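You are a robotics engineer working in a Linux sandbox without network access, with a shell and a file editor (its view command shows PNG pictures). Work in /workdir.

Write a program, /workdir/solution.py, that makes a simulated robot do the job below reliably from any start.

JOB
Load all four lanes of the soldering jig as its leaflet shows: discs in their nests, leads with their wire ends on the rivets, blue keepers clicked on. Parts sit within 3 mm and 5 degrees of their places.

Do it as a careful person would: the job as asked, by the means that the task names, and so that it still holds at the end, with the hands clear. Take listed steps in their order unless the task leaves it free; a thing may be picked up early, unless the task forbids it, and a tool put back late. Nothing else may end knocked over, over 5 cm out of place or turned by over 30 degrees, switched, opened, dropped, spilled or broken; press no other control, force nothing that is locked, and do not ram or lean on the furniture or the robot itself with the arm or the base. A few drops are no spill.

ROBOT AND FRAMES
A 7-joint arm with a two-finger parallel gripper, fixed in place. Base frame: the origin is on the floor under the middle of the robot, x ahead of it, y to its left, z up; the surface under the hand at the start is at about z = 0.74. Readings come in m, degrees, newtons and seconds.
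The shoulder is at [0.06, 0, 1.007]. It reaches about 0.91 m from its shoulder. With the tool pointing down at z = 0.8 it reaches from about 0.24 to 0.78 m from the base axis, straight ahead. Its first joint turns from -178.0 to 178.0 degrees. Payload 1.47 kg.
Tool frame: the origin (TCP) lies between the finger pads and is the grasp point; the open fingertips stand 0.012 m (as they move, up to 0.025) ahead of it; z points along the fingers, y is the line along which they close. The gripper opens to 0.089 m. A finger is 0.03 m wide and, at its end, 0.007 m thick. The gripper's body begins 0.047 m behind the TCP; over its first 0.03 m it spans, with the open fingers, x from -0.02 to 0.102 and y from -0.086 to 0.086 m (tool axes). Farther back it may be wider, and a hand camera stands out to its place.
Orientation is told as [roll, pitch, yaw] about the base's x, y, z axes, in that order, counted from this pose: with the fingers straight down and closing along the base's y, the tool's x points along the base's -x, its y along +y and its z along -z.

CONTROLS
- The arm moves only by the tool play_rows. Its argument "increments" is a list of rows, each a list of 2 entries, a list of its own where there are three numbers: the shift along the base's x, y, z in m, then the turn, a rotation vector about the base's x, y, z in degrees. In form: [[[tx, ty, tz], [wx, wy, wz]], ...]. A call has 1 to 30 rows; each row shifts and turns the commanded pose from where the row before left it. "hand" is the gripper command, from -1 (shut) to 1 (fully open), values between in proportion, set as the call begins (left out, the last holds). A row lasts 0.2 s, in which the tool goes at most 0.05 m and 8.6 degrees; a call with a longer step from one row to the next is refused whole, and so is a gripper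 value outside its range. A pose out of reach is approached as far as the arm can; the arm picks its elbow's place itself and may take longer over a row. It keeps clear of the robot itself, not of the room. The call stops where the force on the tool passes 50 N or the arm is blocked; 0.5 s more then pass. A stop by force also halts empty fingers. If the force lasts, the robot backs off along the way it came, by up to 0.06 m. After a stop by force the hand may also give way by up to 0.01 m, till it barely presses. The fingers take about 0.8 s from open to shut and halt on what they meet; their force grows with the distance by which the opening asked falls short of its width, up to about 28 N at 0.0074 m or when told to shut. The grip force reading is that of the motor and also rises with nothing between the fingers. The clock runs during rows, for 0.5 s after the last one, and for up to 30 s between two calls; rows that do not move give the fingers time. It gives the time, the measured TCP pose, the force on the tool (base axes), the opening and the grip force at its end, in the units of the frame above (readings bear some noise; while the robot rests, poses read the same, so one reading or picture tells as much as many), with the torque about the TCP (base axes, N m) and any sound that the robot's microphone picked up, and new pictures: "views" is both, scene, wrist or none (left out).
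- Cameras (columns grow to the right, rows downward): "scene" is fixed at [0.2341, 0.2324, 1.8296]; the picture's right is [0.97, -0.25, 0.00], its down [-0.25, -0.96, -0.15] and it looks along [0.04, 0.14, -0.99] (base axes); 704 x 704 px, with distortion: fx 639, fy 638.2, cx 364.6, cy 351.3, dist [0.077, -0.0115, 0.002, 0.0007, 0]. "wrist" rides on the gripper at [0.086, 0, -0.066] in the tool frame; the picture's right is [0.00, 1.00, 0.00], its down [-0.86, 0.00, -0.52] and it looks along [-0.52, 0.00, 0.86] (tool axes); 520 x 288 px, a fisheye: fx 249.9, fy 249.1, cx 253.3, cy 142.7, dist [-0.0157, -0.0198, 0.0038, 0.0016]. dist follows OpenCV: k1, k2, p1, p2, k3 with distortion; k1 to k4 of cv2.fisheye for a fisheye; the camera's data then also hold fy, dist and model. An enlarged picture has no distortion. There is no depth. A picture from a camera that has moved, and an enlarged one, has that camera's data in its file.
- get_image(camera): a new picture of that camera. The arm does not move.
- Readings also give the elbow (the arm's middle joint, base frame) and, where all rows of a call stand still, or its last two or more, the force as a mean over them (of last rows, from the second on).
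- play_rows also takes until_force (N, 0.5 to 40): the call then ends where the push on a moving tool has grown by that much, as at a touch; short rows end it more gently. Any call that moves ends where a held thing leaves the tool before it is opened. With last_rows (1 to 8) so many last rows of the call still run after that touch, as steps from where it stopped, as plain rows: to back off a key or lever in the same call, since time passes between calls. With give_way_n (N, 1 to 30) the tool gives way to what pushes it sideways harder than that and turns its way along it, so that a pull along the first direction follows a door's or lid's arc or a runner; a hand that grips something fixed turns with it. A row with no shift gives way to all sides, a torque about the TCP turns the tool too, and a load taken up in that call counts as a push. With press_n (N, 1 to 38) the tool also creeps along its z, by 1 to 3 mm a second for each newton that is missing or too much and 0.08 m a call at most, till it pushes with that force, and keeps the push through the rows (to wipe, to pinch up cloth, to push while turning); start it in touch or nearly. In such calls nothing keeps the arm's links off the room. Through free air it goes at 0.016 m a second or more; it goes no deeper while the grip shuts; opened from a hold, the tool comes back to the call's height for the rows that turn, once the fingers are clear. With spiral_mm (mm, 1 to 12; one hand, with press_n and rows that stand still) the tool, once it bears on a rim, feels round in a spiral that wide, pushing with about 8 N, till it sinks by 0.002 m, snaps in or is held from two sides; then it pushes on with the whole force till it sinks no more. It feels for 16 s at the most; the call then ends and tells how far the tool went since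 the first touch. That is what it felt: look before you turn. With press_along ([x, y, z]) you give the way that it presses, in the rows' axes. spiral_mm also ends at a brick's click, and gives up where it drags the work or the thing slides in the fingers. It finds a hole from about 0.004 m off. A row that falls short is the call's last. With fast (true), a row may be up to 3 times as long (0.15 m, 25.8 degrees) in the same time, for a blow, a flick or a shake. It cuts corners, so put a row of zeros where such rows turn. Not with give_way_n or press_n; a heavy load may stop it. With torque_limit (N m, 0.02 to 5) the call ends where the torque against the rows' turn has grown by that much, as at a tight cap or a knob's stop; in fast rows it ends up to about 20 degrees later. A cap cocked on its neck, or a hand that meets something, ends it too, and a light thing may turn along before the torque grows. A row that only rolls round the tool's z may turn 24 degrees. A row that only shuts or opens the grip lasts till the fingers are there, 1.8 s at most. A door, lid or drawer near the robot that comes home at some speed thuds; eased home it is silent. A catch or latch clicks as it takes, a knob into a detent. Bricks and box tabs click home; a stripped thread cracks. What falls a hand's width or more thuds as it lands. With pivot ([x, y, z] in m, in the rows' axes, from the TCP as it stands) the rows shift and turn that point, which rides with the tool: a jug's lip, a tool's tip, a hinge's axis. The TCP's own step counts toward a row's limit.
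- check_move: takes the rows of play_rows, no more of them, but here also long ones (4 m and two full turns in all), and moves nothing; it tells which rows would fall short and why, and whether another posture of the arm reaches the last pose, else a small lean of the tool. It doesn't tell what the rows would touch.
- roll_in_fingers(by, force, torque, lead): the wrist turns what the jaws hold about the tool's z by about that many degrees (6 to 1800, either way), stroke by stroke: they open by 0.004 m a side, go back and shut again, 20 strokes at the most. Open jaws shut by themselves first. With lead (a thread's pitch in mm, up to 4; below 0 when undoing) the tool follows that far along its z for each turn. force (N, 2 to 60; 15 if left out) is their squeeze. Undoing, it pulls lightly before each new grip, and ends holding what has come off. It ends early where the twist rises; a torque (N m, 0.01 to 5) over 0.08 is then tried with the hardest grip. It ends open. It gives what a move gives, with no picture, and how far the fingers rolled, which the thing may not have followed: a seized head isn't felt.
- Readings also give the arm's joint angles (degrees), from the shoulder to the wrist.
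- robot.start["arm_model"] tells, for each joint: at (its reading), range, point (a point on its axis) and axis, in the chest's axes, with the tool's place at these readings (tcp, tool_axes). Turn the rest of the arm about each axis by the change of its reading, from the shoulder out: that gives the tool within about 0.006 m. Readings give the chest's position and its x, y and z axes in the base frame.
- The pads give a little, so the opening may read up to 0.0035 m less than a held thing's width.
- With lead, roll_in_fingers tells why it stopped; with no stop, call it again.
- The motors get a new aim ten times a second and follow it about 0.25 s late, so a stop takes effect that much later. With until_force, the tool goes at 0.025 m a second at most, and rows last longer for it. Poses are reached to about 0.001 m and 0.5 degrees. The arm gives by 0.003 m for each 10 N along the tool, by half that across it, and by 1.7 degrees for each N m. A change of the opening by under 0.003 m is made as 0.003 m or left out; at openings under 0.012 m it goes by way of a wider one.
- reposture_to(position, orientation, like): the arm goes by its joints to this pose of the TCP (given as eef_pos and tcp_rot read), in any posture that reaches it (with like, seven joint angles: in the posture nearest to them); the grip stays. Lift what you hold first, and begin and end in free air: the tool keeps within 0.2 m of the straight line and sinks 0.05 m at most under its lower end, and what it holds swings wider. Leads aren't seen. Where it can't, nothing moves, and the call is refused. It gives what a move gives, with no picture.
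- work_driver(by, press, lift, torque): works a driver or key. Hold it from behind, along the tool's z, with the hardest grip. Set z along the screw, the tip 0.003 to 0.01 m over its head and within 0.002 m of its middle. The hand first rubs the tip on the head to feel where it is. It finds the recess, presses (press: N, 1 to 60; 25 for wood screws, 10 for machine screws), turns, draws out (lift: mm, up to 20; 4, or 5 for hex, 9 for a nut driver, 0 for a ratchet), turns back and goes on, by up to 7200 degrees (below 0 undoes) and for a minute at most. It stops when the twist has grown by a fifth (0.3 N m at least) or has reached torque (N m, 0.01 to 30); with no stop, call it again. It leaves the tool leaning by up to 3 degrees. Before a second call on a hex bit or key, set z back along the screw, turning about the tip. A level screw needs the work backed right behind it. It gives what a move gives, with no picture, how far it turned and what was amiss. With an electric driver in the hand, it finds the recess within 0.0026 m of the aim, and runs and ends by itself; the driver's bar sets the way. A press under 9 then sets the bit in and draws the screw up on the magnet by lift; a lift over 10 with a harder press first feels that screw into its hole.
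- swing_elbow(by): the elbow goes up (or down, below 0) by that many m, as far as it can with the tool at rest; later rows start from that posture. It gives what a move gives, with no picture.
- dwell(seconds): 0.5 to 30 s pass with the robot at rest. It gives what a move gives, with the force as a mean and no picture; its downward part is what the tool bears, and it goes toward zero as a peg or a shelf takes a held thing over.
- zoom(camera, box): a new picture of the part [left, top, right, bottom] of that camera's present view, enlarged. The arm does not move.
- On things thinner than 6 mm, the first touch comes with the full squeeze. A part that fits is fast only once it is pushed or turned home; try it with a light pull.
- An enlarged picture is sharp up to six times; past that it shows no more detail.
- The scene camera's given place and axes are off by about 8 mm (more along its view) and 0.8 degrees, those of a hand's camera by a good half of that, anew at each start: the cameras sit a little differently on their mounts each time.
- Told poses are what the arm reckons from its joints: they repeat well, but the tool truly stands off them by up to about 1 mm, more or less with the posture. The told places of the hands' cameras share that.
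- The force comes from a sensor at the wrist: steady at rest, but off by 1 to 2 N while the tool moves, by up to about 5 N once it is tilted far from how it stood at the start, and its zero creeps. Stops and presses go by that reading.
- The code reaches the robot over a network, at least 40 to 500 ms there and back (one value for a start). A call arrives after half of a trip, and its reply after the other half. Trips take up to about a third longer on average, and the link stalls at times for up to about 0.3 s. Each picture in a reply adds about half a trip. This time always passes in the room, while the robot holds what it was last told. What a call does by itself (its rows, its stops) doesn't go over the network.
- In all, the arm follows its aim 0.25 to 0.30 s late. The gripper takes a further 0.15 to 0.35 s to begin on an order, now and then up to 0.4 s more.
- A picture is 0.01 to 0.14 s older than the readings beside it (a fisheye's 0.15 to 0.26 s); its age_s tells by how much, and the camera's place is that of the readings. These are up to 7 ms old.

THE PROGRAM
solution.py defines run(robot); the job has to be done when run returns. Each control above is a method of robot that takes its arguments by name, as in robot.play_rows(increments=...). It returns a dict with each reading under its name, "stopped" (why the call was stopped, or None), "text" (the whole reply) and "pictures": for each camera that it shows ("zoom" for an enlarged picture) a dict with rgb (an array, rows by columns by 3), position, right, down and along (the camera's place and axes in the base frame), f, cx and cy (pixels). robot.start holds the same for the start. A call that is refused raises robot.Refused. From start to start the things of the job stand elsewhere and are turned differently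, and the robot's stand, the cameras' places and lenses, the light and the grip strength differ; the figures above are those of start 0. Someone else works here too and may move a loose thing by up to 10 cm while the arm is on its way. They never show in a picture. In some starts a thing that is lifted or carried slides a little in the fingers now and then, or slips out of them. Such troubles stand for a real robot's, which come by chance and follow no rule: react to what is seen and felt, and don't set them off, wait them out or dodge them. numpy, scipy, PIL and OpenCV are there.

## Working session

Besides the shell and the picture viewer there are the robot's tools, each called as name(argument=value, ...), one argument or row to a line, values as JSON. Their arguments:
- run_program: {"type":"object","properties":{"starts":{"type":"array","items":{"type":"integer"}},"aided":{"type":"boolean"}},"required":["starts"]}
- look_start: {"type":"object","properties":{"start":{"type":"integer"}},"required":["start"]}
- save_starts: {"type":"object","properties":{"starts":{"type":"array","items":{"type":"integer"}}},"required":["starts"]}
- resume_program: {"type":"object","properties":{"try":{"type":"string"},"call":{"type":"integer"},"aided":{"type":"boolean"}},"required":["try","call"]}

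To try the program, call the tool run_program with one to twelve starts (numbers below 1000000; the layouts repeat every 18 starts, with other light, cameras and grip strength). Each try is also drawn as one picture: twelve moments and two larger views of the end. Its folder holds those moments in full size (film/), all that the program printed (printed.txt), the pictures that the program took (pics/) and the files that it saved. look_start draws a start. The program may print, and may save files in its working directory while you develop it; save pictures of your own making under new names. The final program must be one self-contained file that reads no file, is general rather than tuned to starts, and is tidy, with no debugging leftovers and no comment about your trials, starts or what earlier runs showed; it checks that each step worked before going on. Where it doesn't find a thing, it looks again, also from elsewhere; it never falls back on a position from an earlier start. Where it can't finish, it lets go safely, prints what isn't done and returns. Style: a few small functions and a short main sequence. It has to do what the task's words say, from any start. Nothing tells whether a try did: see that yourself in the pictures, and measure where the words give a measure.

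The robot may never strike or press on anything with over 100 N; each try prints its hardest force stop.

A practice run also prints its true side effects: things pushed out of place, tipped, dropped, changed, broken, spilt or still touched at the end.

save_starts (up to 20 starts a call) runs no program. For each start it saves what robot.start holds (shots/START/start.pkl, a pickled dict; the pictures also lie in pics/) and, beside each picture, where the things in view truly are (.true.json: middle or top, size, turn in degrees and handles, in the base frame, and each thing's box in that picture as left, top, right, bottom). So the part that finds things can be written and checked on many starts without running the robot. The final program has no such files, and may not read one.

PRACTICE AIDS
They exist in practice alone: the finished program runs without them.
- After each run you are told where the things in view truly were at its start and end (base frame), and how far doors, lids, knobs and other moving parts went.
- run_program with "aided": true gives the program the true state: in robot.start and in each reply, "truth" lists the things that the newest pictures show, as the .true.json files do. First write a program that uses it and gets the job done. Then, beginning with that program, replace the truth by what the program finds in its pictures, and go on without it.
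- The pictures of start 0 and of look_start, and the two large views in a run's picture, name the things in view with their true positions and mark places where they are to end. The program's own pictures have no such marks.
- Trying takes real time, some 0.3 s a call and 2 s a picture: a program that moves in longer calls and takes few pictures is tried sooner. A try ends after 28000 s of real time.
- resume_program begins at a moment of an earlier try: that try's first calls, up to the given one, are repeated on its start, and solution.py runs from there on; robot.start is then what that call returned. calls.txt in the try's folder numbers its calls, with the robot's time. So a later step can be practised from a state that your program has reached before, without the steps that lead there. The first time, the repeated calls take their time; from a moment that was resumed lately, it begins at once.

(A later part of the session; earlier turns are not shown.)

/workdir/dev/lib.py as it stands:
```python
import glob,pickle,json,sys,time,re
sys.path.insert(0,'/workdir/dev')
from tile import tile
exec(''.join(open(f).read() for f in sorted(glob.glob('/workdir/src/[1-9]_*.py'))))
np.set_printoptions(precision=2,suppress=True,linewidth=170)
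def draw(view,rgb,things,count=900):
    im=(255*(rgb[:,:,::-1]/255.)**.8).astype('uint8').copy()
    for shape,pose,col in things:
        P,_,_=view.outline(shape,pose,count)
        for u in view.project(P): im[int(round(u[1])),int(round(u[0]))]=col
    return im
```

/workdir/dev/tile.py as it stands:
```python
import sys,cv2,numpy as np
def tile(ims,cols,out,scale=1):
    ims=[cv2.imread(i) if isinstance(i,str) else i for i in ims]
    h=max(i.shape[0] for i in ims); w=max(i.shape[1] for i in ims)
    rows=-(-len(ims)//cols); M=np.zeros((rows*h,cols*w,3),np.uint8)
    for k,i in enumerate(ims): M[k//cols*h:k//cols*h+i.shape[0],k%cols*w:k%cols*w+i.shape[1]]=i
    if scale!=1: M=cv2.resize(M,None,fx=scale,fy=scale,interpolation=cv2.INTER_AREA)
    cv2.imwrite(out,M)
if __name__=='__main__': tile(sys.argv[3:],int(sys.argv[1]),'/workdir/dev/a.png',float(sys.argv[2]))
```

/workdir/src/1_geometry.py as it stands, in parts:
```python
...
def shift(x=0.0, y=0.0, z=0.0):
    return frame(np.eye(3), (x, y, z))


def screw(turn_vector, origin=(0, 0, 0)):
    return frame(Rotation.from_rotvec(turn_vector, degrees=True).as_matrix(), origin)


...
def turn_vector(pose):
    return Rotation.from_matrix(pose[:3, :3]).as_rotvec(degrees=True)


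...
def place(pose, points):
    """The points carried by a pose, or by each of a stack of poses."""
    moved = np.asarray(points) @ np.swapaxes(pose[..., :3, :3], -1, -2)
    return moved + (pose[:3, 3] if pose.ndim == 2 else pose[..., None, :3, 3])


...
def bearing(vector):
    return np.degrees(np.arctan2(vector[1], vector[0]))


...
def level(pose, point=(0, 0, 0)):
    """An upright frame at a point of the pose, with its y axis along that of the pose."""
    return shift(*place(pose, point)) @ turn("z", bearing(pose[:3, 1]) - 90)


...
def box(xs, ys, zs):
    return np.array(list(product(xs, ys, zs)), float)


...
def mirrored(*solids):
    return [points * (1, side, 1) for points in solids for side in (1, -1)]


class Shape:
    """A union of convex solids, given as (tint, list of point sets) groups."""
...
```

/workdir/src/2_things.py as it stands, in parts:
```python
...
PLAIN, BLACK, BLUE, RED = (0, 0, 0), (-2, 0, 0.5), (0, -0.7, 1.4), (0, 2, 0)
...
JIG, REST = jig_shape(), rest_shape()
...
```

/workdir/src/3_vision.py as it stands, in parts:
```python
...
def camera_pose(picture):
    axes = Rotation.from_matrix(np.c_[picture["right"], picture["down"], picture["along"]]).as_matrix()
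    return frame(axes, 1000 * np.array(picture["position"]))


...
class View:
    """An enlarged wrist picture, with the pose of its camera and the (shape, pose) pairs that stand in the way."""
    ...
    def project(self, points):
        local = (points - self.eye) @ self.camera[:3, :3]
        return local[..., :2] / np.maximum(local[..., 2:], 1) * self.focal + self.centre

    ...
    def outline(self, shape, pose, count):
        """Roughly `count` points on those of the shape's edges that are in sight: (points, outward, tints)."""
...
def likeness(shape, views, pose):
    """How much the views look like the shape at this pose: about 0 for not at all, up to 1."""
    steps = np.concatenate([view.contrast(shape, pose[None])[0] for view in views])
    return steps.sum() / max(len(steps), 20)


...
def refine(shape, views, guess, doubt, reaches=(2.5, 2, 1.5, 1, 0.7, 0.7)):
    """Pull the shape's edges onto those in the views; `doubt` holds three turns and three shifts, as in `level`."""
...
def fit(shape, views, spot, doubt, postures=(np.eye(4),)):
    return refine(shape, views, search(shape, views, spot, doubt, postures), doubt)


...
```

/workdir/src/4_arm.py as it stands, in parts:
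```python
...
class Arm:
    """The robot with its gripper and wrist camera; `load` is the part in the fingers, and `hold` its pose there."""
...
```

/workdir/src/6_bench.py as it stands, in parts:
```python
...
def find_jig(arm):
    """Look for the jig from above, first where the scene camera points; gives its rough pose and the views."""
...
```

run_program(
  starts=[0,4,5,6,9,3,2,1],
)

```text
start 0: the program ran to its end; ended at 29 s after 15 calls; force stops 0; side effects: none; picture: runs/011_start0/film.png
truly, at the start (base frame, m): black holder disc middle [0.526, 0.209, 0.751], turned 67.0 degrees; straight holder lead middle [0.176, 0.591, 0.766], turned -42.0 degrees; black holder disc middle [0.74, 0.362, 0.751], turned -137.0 degrees; straight holder lead middle [0.138, 0.669, 0.747], turned -54.0 degrees; black holder disc middle [0.665, 0.253, 0.751], turned 74.0 degrees; straight holder lead middle [0.239, 0.535, 0.766], turned -42.0 degrees; black holder disc middle [0.452, 0.179, 0.751], turned -72.0 degrees; straight holder lead middle [0.441, 0.484, 0.755], turned -130.0 degrees; blue keeper middle [0.686, 0.389, 0.747], turned -43.0 degrees; blue keeper middle [0.578, 0.244, 0.747], turned -45.0 degrees; blue keeper middle [0.458, 0.254, 0.747], turned 61.0 degrees; blue keeper middle [0.641, 0.317, 0.747], turned -54.0 degrees; lead rest middle [0.199, 0.522, 0.754], turned -42.0 degrees
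truly, at the end (base frame, m): black holder disc middle [0.526, 0.209, 0.751], turned 67.0 degrees; straight holder lead middle [0.176, 0.591, 0.766], turned -42.0 degrees; black holder disc middle [0.74, 0.362, 0.751], turned -137.0 degrees; straight holder lead middle [0.138, 0.669, 0.747], turned -54.0 degrees; black holder disc middle [0.665, 0.253, 0.751], turned 74.0 degrees; straight holder lead middle [0.239, 0.535, 0.766], turned -42.0 degrees; black holder disc middle [0.452, 0.179, 0.751], turned -72.0 degrees; straight holder lead middle [0.441, 0.484, 0.755], turned -130.0 degrees; blue keeper middle [0.686, 0.389, 0.747], turned -43.0 degrees; blue keeper middle [0.578, 0.244, 0.747], turned -45.0 degrees; blue keeper middle [0.458, 0.254, 0.747], turned 61.0 degrees; blue keeper middle [0.641, 0.317, 0.747], turned -54.0 degrees; lead rest middle [0.199, 0.522, 0.754], turned -42.0 degrees
[ 0.9 -0.2 -0.4] [-1.3  1.5  8. ] [435.1 443.4 737.3] 44.78181774659731
sim 29 cpu 4 calls 16 pics 8

start 4: the program ran to its end; ended at 31 s after 15 calls; force stops 0; side effects: none; picture: runs/011_start4/film.png
truly, at the start (base frame, m): black holder disc middle [0.523, -0.185, 0.751], turned -6.0 degrees; straight holder lead middle [0.464, 0.385, 0.757], turned -84.0 degrees; black holder disc middle [0.289, -0.143, 0.751], turned -49.0 degrees; straight holder lead middle [0.509, 0.313, 0.766], turned -90.0 degrees; black holder disc middle [0.493, -0.273, 0.751], turned -118.0 degrees; straight holder lead middle [0.466, -0.062, 0.756], turned -178.0 degrees; black holder disc middle [0.654, -0.058, 0.751], turned -112.0 degrees; straight holder lead middle [0.512, 0.182, 0.747], turned -97.0 degrees; blue keeper middle [0.371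, -0.255, 0.747], turned 86.0 degrees; blue keeper middle [0.374, -0.182, 0.747], turned -99.0 degrees; blue keeper middle [0.319, -0.206, 0.747], turned -103.0 degrees; blue keeper middle [0.583, -0.178, 0.747], turned -160.0 degrees; leaflet middle [0.796, -0.039, 0.873], turned -93.0 degrees
truly, at the end (base frame, m): black holder disc middle [0.523, -0.185, 0.751], turned -6.0 degrees; straight holder lead middle [0.464, 0.385, 0.757], turned -84.0 degrees; black holder disc middle [0.289, -0.143, 0.751], turned -49.0 degrees; straight holder lead middle [0.509, 0.313, 0.766], turned -90.0 degrees; black holder disc middle [0.493, -0.273, 0.751], turned -118.0 degrees; straight holder lead middle [0.466, -0.062, 0.756], turned -178.0 degrees; black holder disc middle [0.654, -0.058, 0.751], turned -112.0 degrees; straight holder lead middle [0.512, 0.182, 0.747], turned -97.0 degrees; blue keeper middle [0.371, -0.255, 0.747], turned 86.0 degrees; blue keeper middle [0.374, -0.182, 0.747], turned -99.0 degrees; blue keeper middle [0.319, -0.206, 0.747], turned -103.0 degrees; blue keeper middle [0.583, -0.178, 0.747], turned -160.0 degrees; lead rest middle [0.474, 0.292, 0.754], turned -90.0 degrees
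[-0.1  0.1  0. ] [0.5 2.  1. ] [523.2   5.8 737.9] 0.25355056711576923
sim 30 cpu 4 calls 16 pics 8

start 5: the program ran to its end; ended at 28 s after 15 calls; force stops 0; side effects: none; picture: runs/011_start5/film.png
truly, at the start (base frame, m): black holder disc middle [0.237, 0.203, 0.751], turned -162.0 degrees; straight holder lead middle [0.471, 0.704, 0.755], turned -92.0 degrees; black holder disc middle [0.394, 0.13, 0.751], turned -147.0 degrees; straight holder lead middle [0.463, 0.625, 0.766], turned -105.0 degrees; black holder disc middle [0.427, 0.067, 0.751], turned 96.0 degrees; straight holder lead middle [0.452, 0.584, 0.766], turned -105.0 degrees; black holder disc middle [0.718, 0.104, 0.751], turned -109.0 degrees; straight holder lead middle [0.437, 0.386, 0.757], turned 8.0 degrees; blue keeper middle [0.61, 0.133, 0.747], turned -63.0 degrees; blue keeper middle [0.51, 0.224, 0.747], turned 165.0 degrees; blue keeper middle [0.49, 0.136, 0.747], turned -55.0 degrees; blue keeper middle [0.324, 0.119, 0.747], turned -120.0 degrees
truly, at the end (base frame, m): black holder disc middle [0.237, 0.203, 0.751], turned -162.0 degrees; straight holder lead middle [0.471, 0.704, 0.755], turned -92.0 degrees; black holder disc middle [0.394, 0.13, 0.751], turned -147.0 degrees; straight holder lead middle [0.463, 0.625, 0.766], turned -105.0 degrees; black holder disc middle [0.427, 0.067, 0.751], turned 96.0 degrees; straight holder lead middle [0.452, 0.584, 0.766], turned -105.0 degrees; black holder disc middle [0.718, 0.104, 0.751], turned -109.0 degrees; straight holder lead middle [0.437, 0.386, 0.757], turned 8.0 degrees; blue keeper middle [0.61, 0.133, 0.747], turned -63.0 degrees; blue keeper middle [0.51, 0.224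, 0.747], turned 165.0 degrees; blue keeper middle [0.49, 0.136, 0.747], turned -55.0 degrees; blue keeper middle [0.324, 0.119, 0.747], turned -120.0 degrees; lead rest middle [0.423, 0.614, 0.754], turned -105.0 degrees
[-0.2  0.4 -0.4] [1.4 1.1 4.5] [472.1 356.2 737.8] 0.740931671930383
sim 28 cpu 4 calls 16 pics 8

start 6: the program ran to its end; ended at 33 s after 15 calls; force stops 0; side effects: none; picture: runs/011_start6/film.png
truly, at the start (base frame, m): black holder disc middle [0.718, 0.342, 0.751], turned -59.0 degrees; straight holder lead middle [0.317, 0.435, 0.747], turned 138.0 degrees; black holder disc middle [0.486, 0.086, 0.751], turned 27.0 degrees; straight holder lead middle [0.171, 0.571, 0.761], turned 125.0 degrees; black holder disc middle [0.609, 0.272, 0.751], turned -79.0 degrees; straight holder lead middle [0.234, 0.529, 0.766], turned -46.0 degrees; black holder disc middle [0.54, 0.067, 0.751], turned -34.0 degrees; straight holder lead middle [0.263, 0.498, 0.766], turned -46.0 degrees; blue keeper middle [0.654, 0.333, 0.747], turned -33.0 degrees; blue keeper middle [0.687, 0.395, 0.747], turned 140.0 degrees; blue keeper middle [0.626, 0.193, 0.747], turned 147.0 degrees; blue keeper middle [0.512, 0.142, 0.747], turned 112.0 degrees
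truly, at the end (base frame, m): black holder disc middle [0.718, 0.342, 0.751], turned -59.0 degrees; straight holder lead middle [0.317, 0.435, 0.747], turned 138.0 degrees; black holder disc middle [0.486, 0.086, 0.751], turned 27.0 degrees; straight holder lead middle [0.171, 0.571, 0.761], turned 125.0 degrees; black holder disc middle [0.609, 0.272, 0.751], turned -79.0 degrees; straight holder lead middle [0.234, 0.529, 0.766], turned -46.0 degrees; black holder disc middle [0.54, 0.067, 0.751], turned -34.0 degrees; straight holder lead middle [0.263, 0.498, 0.766], turned -46.0 degrees; blue keeper middle [0.654, 0.333, 0.747], turned -33.0 degrees; blue keeper middle [0.687, 0.395, 0.747], turned 140.0 degrees; blue keeper middle [0.626, 0.193, 0.747], turned 147.0 degrees; blue keeper middle [0.512, 0.142, 0.747], turned 112.0 degrees; lead rest middle [0.194, 0.519, 0.754], turned -46.0 degrees
[-0.4  0.5 -0.1] [-5.5  1.6  4.1] [472.6 407.5 737.3] 44.88899383531661
sim 32 cpu 4 calls 16 pics 8

start 9: the program ran to its end; ended at 29 s after 15 calls; force stops 0; side effects: none; picture: runs/011_start9/film.png
truly, at the start (base frame, m): black holder disc middle [0.588, 0.231, 0.751], turned -67.0 degrees; straight holder lead middle [0.395, 0.471, 0.765], turned -23.0 degrees; black holder disc middle [0.574, 0.296, 0.751], turned -128.0 degrees; straight holder lead middle [0.145, 0.657, 0.747], turned 138.0 degrees; black holder disc middle [0.673, 0.37, 0.751], turned 117.0 degrees; straight holder lead middle [0.227, 0.531, 0.766], turned -40.0 degrees; black holder disc middle [0.626, 0.341, 0.751], turned 62.0 degrees; straight holder lead middle [0.259, 0.504, 0.766], turned -40.0 degrees; blue keeper middle [0.455, 0.261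, 0.747], turned -143.0 degrees; blue keeper middle [0.679, 0.293, 0.747], turned 11.0 degrees; blue keeper middle [0.44, 0.156, 0.747], turned -180.0 degrees; blue keeper middle [0.484, 0.215, 0.747], turned -30.0 degrees; lead rest middle [0.189, 0.518, 0.754], turned -40.0 degrees
truly, at the end (base frame, m): black holder disc middle [0.588, 0.231, 0.751], turned -67.0 degrees; straight holder lead middle [0.395, 0.471, 0.765], turned -23.0 degrees; black holder disc middle [0.574, 0.296, 0.751], turned -128.0 degrees; straight holder lead middle [0.145, 0.657, 0.747], turned 138.0 degrees; black holder disc middle [0.673, 0.37, 0.751], turned 117.0 degrees; straight holder lead middle [0.227, 0.531, 0.766], turned -40.0 degrees; black holder disc middle [0.626, 0.341, 0.751], turned 62.0 degrees; straight holder lead middle [0.259, 0.504, 0.766], turned -40.0 degrees; blue keeper middle [0.455, 0.261, 0.747], turned -143.0 degrees; blue keeper middle [0.679, 0.293, 0.747], turned 11.0 degrees; blue keeper middle [0.44, 0.156, 0.747], turned -180.0 degrees; blue keeper middle [0.484, 0.215, 0.747], turned -30.0 degrees; lead rest middle [0.189, 0.518, 0.754], turned -40.0 degrees
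[-0.2  0.3  0.3] [-0.2 -2.3  5.1] [435.2 444.5 737.3] 45.04095244647285
sim 29 cpu 4 calls 16 pics 8

start 3: the program ran to its end; ended at 31 s after 15 calls; force stops 0; side effects: none; picture: runs/011_start3/film.png
truly, at the start (base frame, m): black holder disc middle [0.428, -0.315, 0.751], turned -26.0 degrees; straight holder lead middle [0.399, 0.199, 0.766], turned -88.0 degrees; black holder disc middle [0.589, -0.311, 0.751], turned -103.0 degrees; straight holder lead middle [0.434, 0.268, 0.747], turned -97.0 degrees; black holder disc middle [0.234, -0.318, 0.751], turned 27.0 degrees; straight holder lead middle [0.402, 0.115, 0.766], turned -88.0 degrees; black holder disc middle [0.516, -0.277, 0.751], turned -136.0 degrees; straight holder lead middle [0.483, 0.028, 0.747], turned 87.0 degrees; blue keeper middle [0.484, -0.369, 0.747], turned -17.0 degrees; blue keeper middle [0.401, -0.256, 0.747], turned -142.0 degrees; blue keeper middle [0.325, -0.251, 0.747], turned -38.0 degrees; blue keeper middle [0.327, -0.349, 0.747], turned 151.0 degrees; lead rest middle [0.366, 0.135, 0.754], turned -88.0 degrees
truly, at the end (base frame, m): black holder disc middle [0.428, -0.315, 0.751], turned -26.0 degrees; straight holder lead middle [0.399, 0.199, 0.766], turned -88.0 degrees; black holder disc middle [0.589, -0.311, 0.751], turned -103.0 degrees; straight holder lead middle [0.434, 0.268, 0.747], turned -97.0 degrees; black holder disc middle [0.234, -0.318, 0.751], turned 27.0 degrees; straight holder lead middle [0.402, 0.115, 0.766], turned -88.0 degrees; black holder disc middle [0.516, -0.277, 0.751], turned -136.0 degrees; straight holder lead middle [0.483, 0.028, 0.747], turned 87.0 degrees; blue keeper middle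 [0.484, -0.369, 0.747], turned -17.0 degrees; blue keeper middle [0.401, -0.256, 0.747], turned -142.0 degrees; blue keeper middle [0.325, -0.251, 0.747], turned -38.0 degrees; blue keeper middle [0.327, -0.349, 0.747], turned 151.0 degrees; lead rest middle [0.366, 0.135, 0.754], turned -88.0 degrees
[-0.4 -0.1  0.1] [-2.5 -0.8 -2.4] [471.6 -94.7 736.2] 0.2951843046952694
sim 31 cpu 4 calls 16 pics 8

start 2: the program ran to its end; ended at 32 s after 15 calls; force stops 0; side effects: none; picture: runs/011_start2/film.png
truly, at the start (base frame, m): black holder disc middle [0.713, 0.261, 0.751], turned -62.0 degrees; straight holder lead middle [0.14, 0.551, 0.747], turned 136.0 degrees; black holder disc middle [0.49, 0.038, 0.751], turned 68.0 degrees; straight holder lead middle [0.203, 0.508, 0.766], turned -45.0 degrees; black holder disc middle [0.65, 0.242, 0.751], turned -86.0 degrees; straight holder lead middle [0.232, 0.478, 0.766], turned -45.0 degrees; black holder disc middle [0.346, 0.104, 0.751], turned 67.0 degrees; straight holder lead middle [0.33, 0.424, 0.757], turned 151.0 degrees; blue keeper middle [0.553, 0.098, 0.747], turned 162.0 degrees; blue keeper middle [0.462, 0.081, 0.747], turned 63.0 degrees; blue keeper middle [0.278, 0.164, 0.747], turned 48.0 degrees; blue keeper middle [0.442, 0.157, 0.747], turned 151.0 degrees; lead rest middle [0.193, 0.468, 0.754], turned -45.0 degrees; leaflet middle [0.557, 0.632, 0.873], turned -47.0 degrees
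truly, at the end (base frame, m): black holder disc middle [0.713, 0.261, 0.751], turned -62.0 degrees; straight holder lead middle [0.14, 0.551, 0.747], turned 136.0 degrees; black holder disc middle [0.49, 0.038, 0.751], turned 68.0 degrees; straight holder lead middle [0.203, 0.508, 0.766], turned -45.0 degrees; black holder disc middle [0.65, 0.242, 0.751], turned -86.0 degrees; straight holder lead middle [0.232, 0.478, 0.766], turned -45.0 degrees; black holder disc middle [0.346, 0.104, 0.751], turned 67.0 degrees; straight holder lead middle [0.33, 0.424, 0.757], turned 151.0 degrees; blue keeper middle [0.553, 0.098, 0.747], turned 162.0 degrees; blue keeper middle [0.462, 0.081, 0.747], turned 63.0 degrees; blue keeper middle [0.278, 0.164, 0.747], turned 48.0 degrees; blue keeper middle [0.442, 0.157, 0.747], turned 151.0 degrees; lead rest middle [0.193, 0.468, 0.754], turned -45.0 degrees
[-0.1  0.1 -0.1] [-2.7 -4.1  0.8] [436.2 372.3 736.9] 45.3021681048222
sim 31 cpu 4 calls 16 pics 8

start 1: the program ran to its end; ended at 29 s after 15 calls; force stops 0; side effects: none; picture: runs/011_start1/film.png
truly, at the start (base frame, m): black holder disc middle [0.49, 0.246, 0.751], turned 169.0 degrees; straight holder lead middle [0.212, 0.632, 0.766], turned -45.0 degrees; black holder disc middle [0.769, 0.386, 0.751], turned 5.0 degrees; straight holder lead middle [0.242, 0.603, 0.766], turned -45.0 degrees; black holder disc middle [0.622, 0.42, 0.751], turned -54.0 degrees; straight holder lead middle [0.199, 0.697, 0.747], turned -44.0 degrees; black holder disc middle [0.56, 0.166, 0.751], turned 179.0 degrees; straight holder lead middle [0.378, 0.57, 0.756], turned 125.0 degrees; blue keeper middle [0.695, 0.321, 0.747], turned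 -63.0 degrees; blue keeper middle [0.519, 0.197, 0.747], turned 49.0 degrees; blue keeper middle [0.649, 0.286, 0.747], turned 176.0 degrees; blue keeper middle [0.551, 0.307, 0.747], turned 145.0 degrees
truly, at the end (base frame, m): black holder disc middle [0.49, 0.246, 0.751], turned 169.0 degrees; straight holder lead middle [0.212, 0.632, 0.766], turned -45.0 degrees; black holder disc middle [0.769, 0.386, 0.751], turned 5.0 degrees; straight holder lead middle [0.242, 0.603, 0.766], turned -45.0 degrees; black holder disc middle [0.622, 0.42, 0.751], turned -54.0 degrees; straight holder lead middle [0.199, 0.697, 0.747], turned -44.0 degrees; black holder disc middle [0.56, 0.166, 0.751], turned 179.0 degrees; straight holder lead middle [0.378, 0.57, 0.756], turned 125.0 degrees; blue keeper middle [0.695, 0.321, 0.747], turned -63.0 degrees; blue keeper middle [0.519, 0.197, 0.747], turned 49.0 degrees; blue keeper middle [0.649, 0.286, 0.747], turned 176.0 degrees; blue keeper middle [0.551, 0.307, 0.747], turned 145.0 degrees; lead rest middle [0.232, 0.563, 0.754], turned -45.0 degrees
[ 0.2 -0.3  0.9] [ 4.5 -1.4  3.7] [470.5 477.8 750.4] 43.6750001183857
sim 29 cpu 4 calls 16 pics 8
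```

```bash
cd /workdir; ls runs/011_start1/pics | head -30 | tr '\n' ' '; cat >> dev/lib.py <<'E'
import os
def load(folder):
    folder=folder if folder.startswith('/') else '/workdir/runs/'+folder
    L=pickle.load(open(folder+'/calls.pkl','rb')); files=iter(sorted(glob.glob(folder+'/pics/*_zoom.png')))
    L[0][2]['pictures']['wrist']['rgb']=np.zeros((288,520,3),'uint8')
    for n,k,v in L:
        if n=='zoom': v['pictures']['zoom']['file']=next(files)
    return L
def picture(v):
    p=dict(v['pictures']['zoom']); p['rgb']=cv2.imread(p['file'])[:,:,::-1].copy(); return p
class Replay:
    Refused=ValueError
    def __init__(s,folder): s.L=load(folder); s.start=s.L[0][2]; s.i=0
    def __getattr__(s,n):
        def f(**k):
            s.i+=1; m,_,v=s.L[s.i]; assert m==n,(s.i,m,n)
            return {**v,'pictures':{'zoom':picture(v)}} if n=='zoom' else v
        return f
def views_of(L,mount=None):
    """call number -> view, with .rgb"""
    class R: start=L[0][2]
    a=Arm(R); out={}; w=89
    for i,(n,k,v) in enumerate(L):
        w=1000*v.get('width',w/1000)
        if n=='zoom':
            p=picture(v); out[i]=View(p,camera_pose(p)@inv(a.told_mount),a.told_mount if mount is None else mount,w); out[i].rgb=p['rgb']
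    return a,out
def truth(n): return json.load(open(f'/workdir/shots/{n}/pics/000_scene.true.json'))['things']
E
cat > dev/v3.py <<'E'
exec(open('/workdir/dev/lib.py').read())
ims=[]
for n in (4,1):
    a,V=views_of(load(f'011_start{n}')); V=list(V.values())
    for v in V[2:4]:
        pads,_=v.covers.pop(); p=fit(pads,[v],v.tool,(.3,.3,.5,4,4,4)); d=inv(v.tool)@p; print(n,turn_vector(d),d[:3,3])
        big=cv2.resize((255*(v.rgb[:,:,::-1]/255.)**.6).astype('uint8'),None,fx=3,fy=3,interpolation=cv2.INTER_CUBIC)
        P,_,_=v.outline(pads,p,600)
        for u in v.project(P): cv2.circle(big,(int(u[0]*3+1),int(u[1]*3+1)),1,(0,0,255),-1)
        ims.append(big[800:1400])
tile(ims,1,'/workdir/dev/a.png',.8)
E
python3 dev/v3.py
```

```text
000_scene.json 000_scene.png 000_wrist.json 000_wrist.png 005_zoom.json 005_zoom.png 006_zoom.json 006_zoom.png 009_zoom.json 009_zoom.png 012_zoom.json 012_zoom.png 014_zoom.json 014_zoom.png 016_zoom.json 016_zoom.png 018_zoom.json 018_zoom.png 019_zoom.json 019_zoom.png 4 [ 0.06 -0.06  0.95] [ 2.2   0.13 -0.34]
4 [-0.3   0.12 -0.38] [ 2.65 -0.92 -0.23]
1 [ 0.17 -0.5  -1.26] [ 0.17 -3.38 -3.7 ]
1 [ 0.09 -0.36 -0.56] [ 3.66 -5.51 -9.61]
```

View /workdir/dev/a.png

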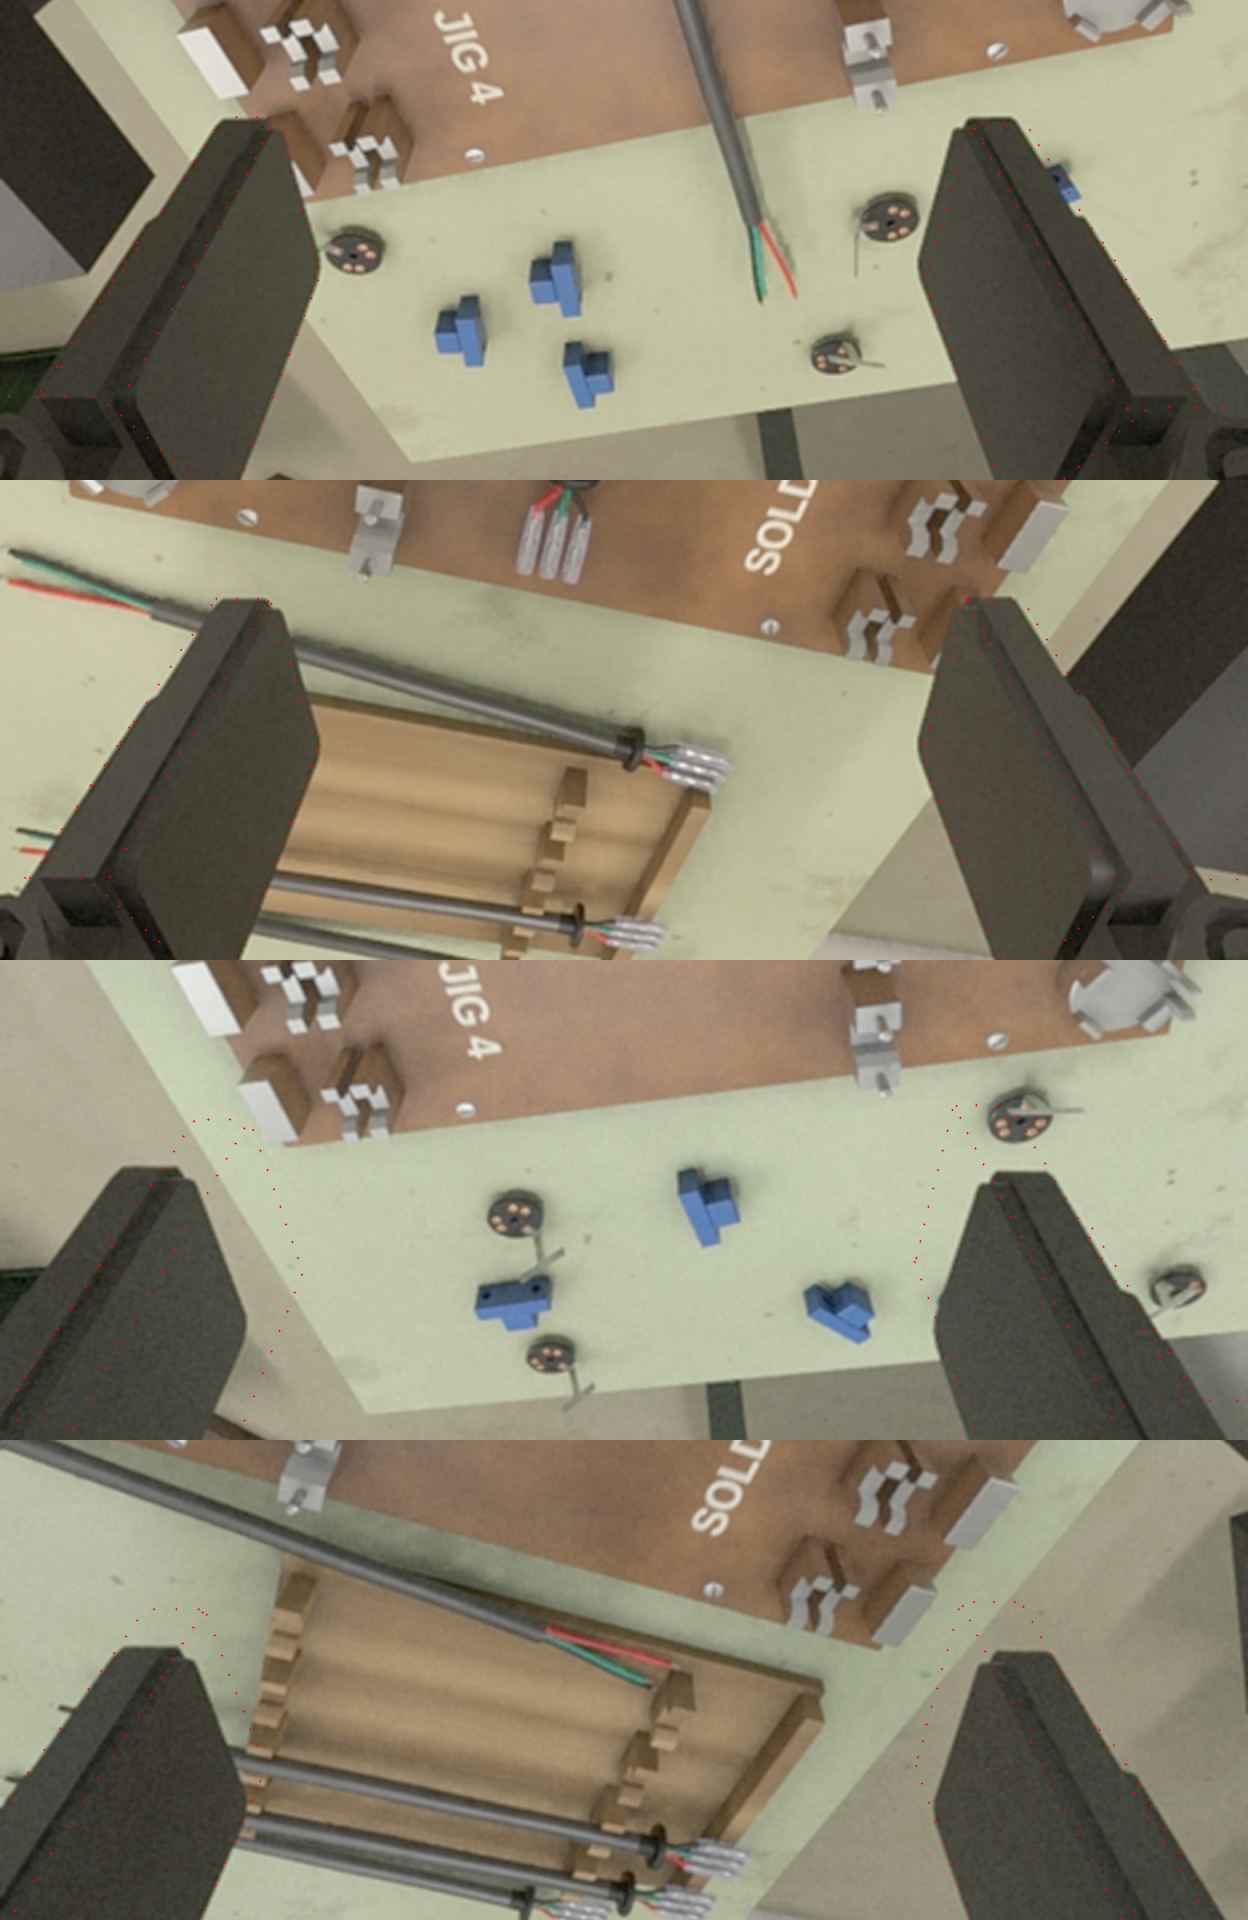

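```bash
cd /workdir; cat > dev/v4.py <<'E'
exec(open('/workdir/dev/lib.py').read())
out={}
for n in (0,1,2,3,4,5,6,9):
    r=Replay(f'011_start{n}'); arm=Arm(r); jig,views=find_jig(arm)
    a,V=views_of(r.L); V=list(V.values()); seen=[]
    for vs in (V[0:2],V[2:3],V[3:4],V[4:6],V[6:8]):
        p=fit(JIG,vs,level(jig),(.6,.6,.7,6,6,6)); p=refine(JIG,vs,p,(1,1,1,6,6,6)); seen.append((vs[0].tool,inv(vs[0].camera)@p)); print('%.2f'%likeness(JIG,vs,p),end=' ')
    plate=box((-200,80),(-80,80),(20,)); j0=level(jig); j0[2,3]=740
    def poses(v): return a.told_mount@screw(v[:3],v[3:6]), j0@screw((0,0,v[6]),(v[7],v[8],0))
    def miss(v):
        m,j=poses(v); return np.ravel([place(t@m@s-j,plate) for t,s in seen])
    x=least_squares(miss,np.zeros(9),loss='soft_l1').x; m,j=poses(x)
    print(n,x[:6],j[:3,3],round(bearing(j[:3,0]),2)); 
    for t,s in seen: e=inv(j@shift(-60))@t@m@s@shift(-60); print('    ',turn_vector(e),e[:3,3],end='')
    print(); out[n]=(m,j)
pickle.dump(out,open('/workdir/dev/cal.pkl','wb'))
E
python3 dev/v4.py
```

```text
0.45 0.30 0.41 0.49 0.38 0 [ 0.83 -0.16 -0.54 -1.7   1.97  5.51] [434.94 443.37 740.  ] 44.98
     [ 0.26  0.34 -0.01] [-0.26  0.37  0.8 ]     [ 0.48  0.03 -0.02] [-0.06  0.18 -0.54]     [-0.02  0.2  -0.02] [ 0.11  0.34 -0.28]     [-0.07  0.14  0.03] [ 0.   -0.16  0.76]     [0.07 0.03 0.02] [-0.05 -0.5  -0.42]
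0.50 0.34 0.39 0.50 0.37 1 [ 0.27  0.35 -0.44  3.1  -4.74 14.01] [470.64 479.45 740.  ] 45.16
     [-0.06  0.19 -0.01] [0.2  0.07 0.63]     [ 0.29 -0.2  -0.02] [-0.06 -0.01 -0.15]     [ 0.18  0.05 -0.02] [-0.04  0.32 -0.31]     [-0.05  0.2   0.03] [-0.15  0.15  0.51]     [0.05 0.09 0.03] [-0.08 -0.39 -0.35]
0.49 0.31 0.37 0.48 0.38 2 [-0.08 -0.29  0.39 -1.16 -3.16 -2.44] [436.51 371.73 740.  ] 44.77
     [0.02 0.15 0.03] [0.01 0.15 0.54]     [ 0.02  0.06 -0.06] [-0.13  0.05 -0.01]     [-0.2   0.02 -0.  ] [ 0.04  0.09 -0.13]     [-0.14  0.14  0.03] [ 0.04 -0.09 -0.07]     [ 0.12 -0.04 -0.  ] [-0.08 -0.27 -0.2 ]
0.42 0.42 0.39 0.50 0.36 3 [-0.3  -0.24  0.38 -2.11  1.25 -6.05] [471.45 -94.89 740.  ] -0.03
     [-0.24  0.06 -0.  ] [ 0.03  0.1  -0.31]     [ 0.25  0.02 -0.04] [-0.11  0.18  0.18]     [-0.19  0.2   0.02] [-0.12 -0.07  0.29]     [-0.03  0.19  0.01] [0.02 0.22 0.19]     [0.05 0.02 0.01] [ 0.01 -0.53 -0.23]
0.44 0.35 0.41 0.53 0.38 4 [-0.16 -0.19  0.24  1.96  2.1  -1.36] [523.09   5.47 740.  ] -0.02
     [-0.04  0.23 -0.02] [-0.03  0.03  0.7 ]     [-0.14 -0.1  -0.02] [-0.13 -0.17 -0.32]     [-0.05 -0.18  0.02] [ 0.04  0.3  -0.26]     [-0.25  0.16  0.02] [-0.06 -0.77  0.47]     [0.07 0.01 0.02] [ 0.12  0.38 -0.17]
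0.45 0.30 0.36 0.50 0.36 5 [-0.1   0.22  0.29  1.8   2.15  2.28] [472.06 355.2  740.  ] 0.02
     [-0.22  0.14 -0.01] [0.13 0.11 0.95]     [ 0.25  0.02 -0.05] [-0.02 -0.01 -0.39]     [-0.28  0.05  0.  ] [ 0.14  0.28 -0.12]     [-0.2   0.31  0.02] [-0.35 -0.04  0.58]     [ 0.2  -0.01  0.04] [-0.08 -0.48 -0.63]
0.56 0.34 0.45 0.52 0.40 6 [-0.39  0.56  0.07 -5.72  2.38  1.42] [472.76 407.03 740.  ] 44.77
     [-0.07  0.02 -0.  ] [ 0.1  -0.08  0.41]     [-0.1  -0.08 -0.02] [-0.18  0.14  0.14]     [-0.02 -0.08 -0.04] [ 0.18  0.32 -0.3 ]     [-0.04  0.1   0.03] [-0.05  0.12  0.1 ]     [0.27 0.04 0.04] [-0.06 -0.51 -0.33]
0.40 0.31 0.40 0.45 0.39 9 [-0.32  0.3   0.28  0.17 -2.36  2.32] [435.21 444.1  740.  ] 45.06
     [-0.24 -0.05  0.03] [ 0.47  0.05 -0.17]     [ 0.24 -0.12 -0.04] [ 0.06 -0.01 -0.29]     [-0.01  0.1   0.02] [ 0.01 -0.04  0.06]     [-0.15  0.23  0.01] [-0.38 -0.14  0.66]     [ 0.12 -0.   -0.02] [-0.19  0.13 -0.12]
```

```bash
cd /workdir; cat > dev/v5.py <<'E'
exec(open('/workdir/dev/lib.py').read())
C=pickle.load(open('/workdir/dev/cal.pkl','rb'))
def pads(a=15,t=7,tip=12,b=14,c=11.5,r=2.5,h=44.45,t1=2):
    rub=np.vstack([box((-b,b),(h,h+t1),(c-r,c-22)),box((-b+r,b-r),(h,h+t1),(c,))])
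    return Shape((BLACK,mirrored(box((-a,a),(h+t1,h+t),(tip,tip-25)),rub)))
ims=[]
for n in (4,1,5):
    m,j=C[n]; a,V=views_of(load(f'011_start{n}'),m); V=list(V.values())
    v=V[3]; v.covers=[]; S=pads()
    big=cv2.resize((255*(v.rgb[:,:,::-1]/255.)**.5).astype('uint8'),None,fx=5,fy=5,interpolation=cv2.INTER_CUBIC)
    P,_,_=v.outline(S,v.tool,2500)
    for u in v.project(P): cv2.circle(big,(int(u[0]*5+2),int(u[1]*5+2)),1,(0,0,255),-1)
    u=(v.project(place(v.tool,np.array([(0,-48,0),(0,48,0.)])))*5).astype(int)
    ims.append(np.hstack([big[y-330:y+330,max(x-330,0):x+330] for x,y in u]))
tile(ims,1,'/workdir/dev/a.png',.9)
E
python3 dev/v5.py; sed -e 's/(v\[7\],v\[8\],0)/(v[7],v[8],v[9])/; s/np.zeros(9)/np.zeros(10)/; s/^pickle.dump.*//; s/^    for t,s in seen: e=.*//' dev/v4.py > dev/v4b.py; python3 dev/v4b.py | grep .
```

```text
0.45 0.30 0.41 0.49 0.38 0 [ 0.86 -0.16 -0.55 -1.73  2.38  5.  ] [434.9  443.34 740.62] 44.99
0.50 0.34 0.39 0.50 0.37 1 [ 0.34  0.37 -0.45  3.02 -3.88 12.92] [470.57 479.37 741.29] 45.17
0.49 0.31 0.37 0.48 0.38 2 [-0.06 -0.29  0.39 -1.17 -2.9  -2.79] [436.49 371.71 740.41] 44.77
0.42 0.42 0.39 0.50 0.36 3 [-0.29 -0.24  0.38 -2.12  1.42 -6.27] [471.43 -94.89 740.26] -0.02
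0.44 0.35 0.41 0.53 0.38 4 [-0.07 -0.18  0.22  1.92  3.16 -2.73] [522.97   5.47 741.59] 0.0
0.45 0.30 0.36 0.50 0.36 5 [-0.09  0.22  0.29  1.78  2.3   2.09] [472.04 355.19 740.23] 0.02
0.56 0.34 0.45 0.52 0.40 6 [-0.36  0.56  0.07 -5.73  2.68  1.02] [472.73 407.01 740.46] 44.77
0.40 0.31 0.40 0.45 0.39 9 [-0.32  0.3   0.28  0.17 -2.37  2.33] [435.21 444.1  739.99] 45.06
```

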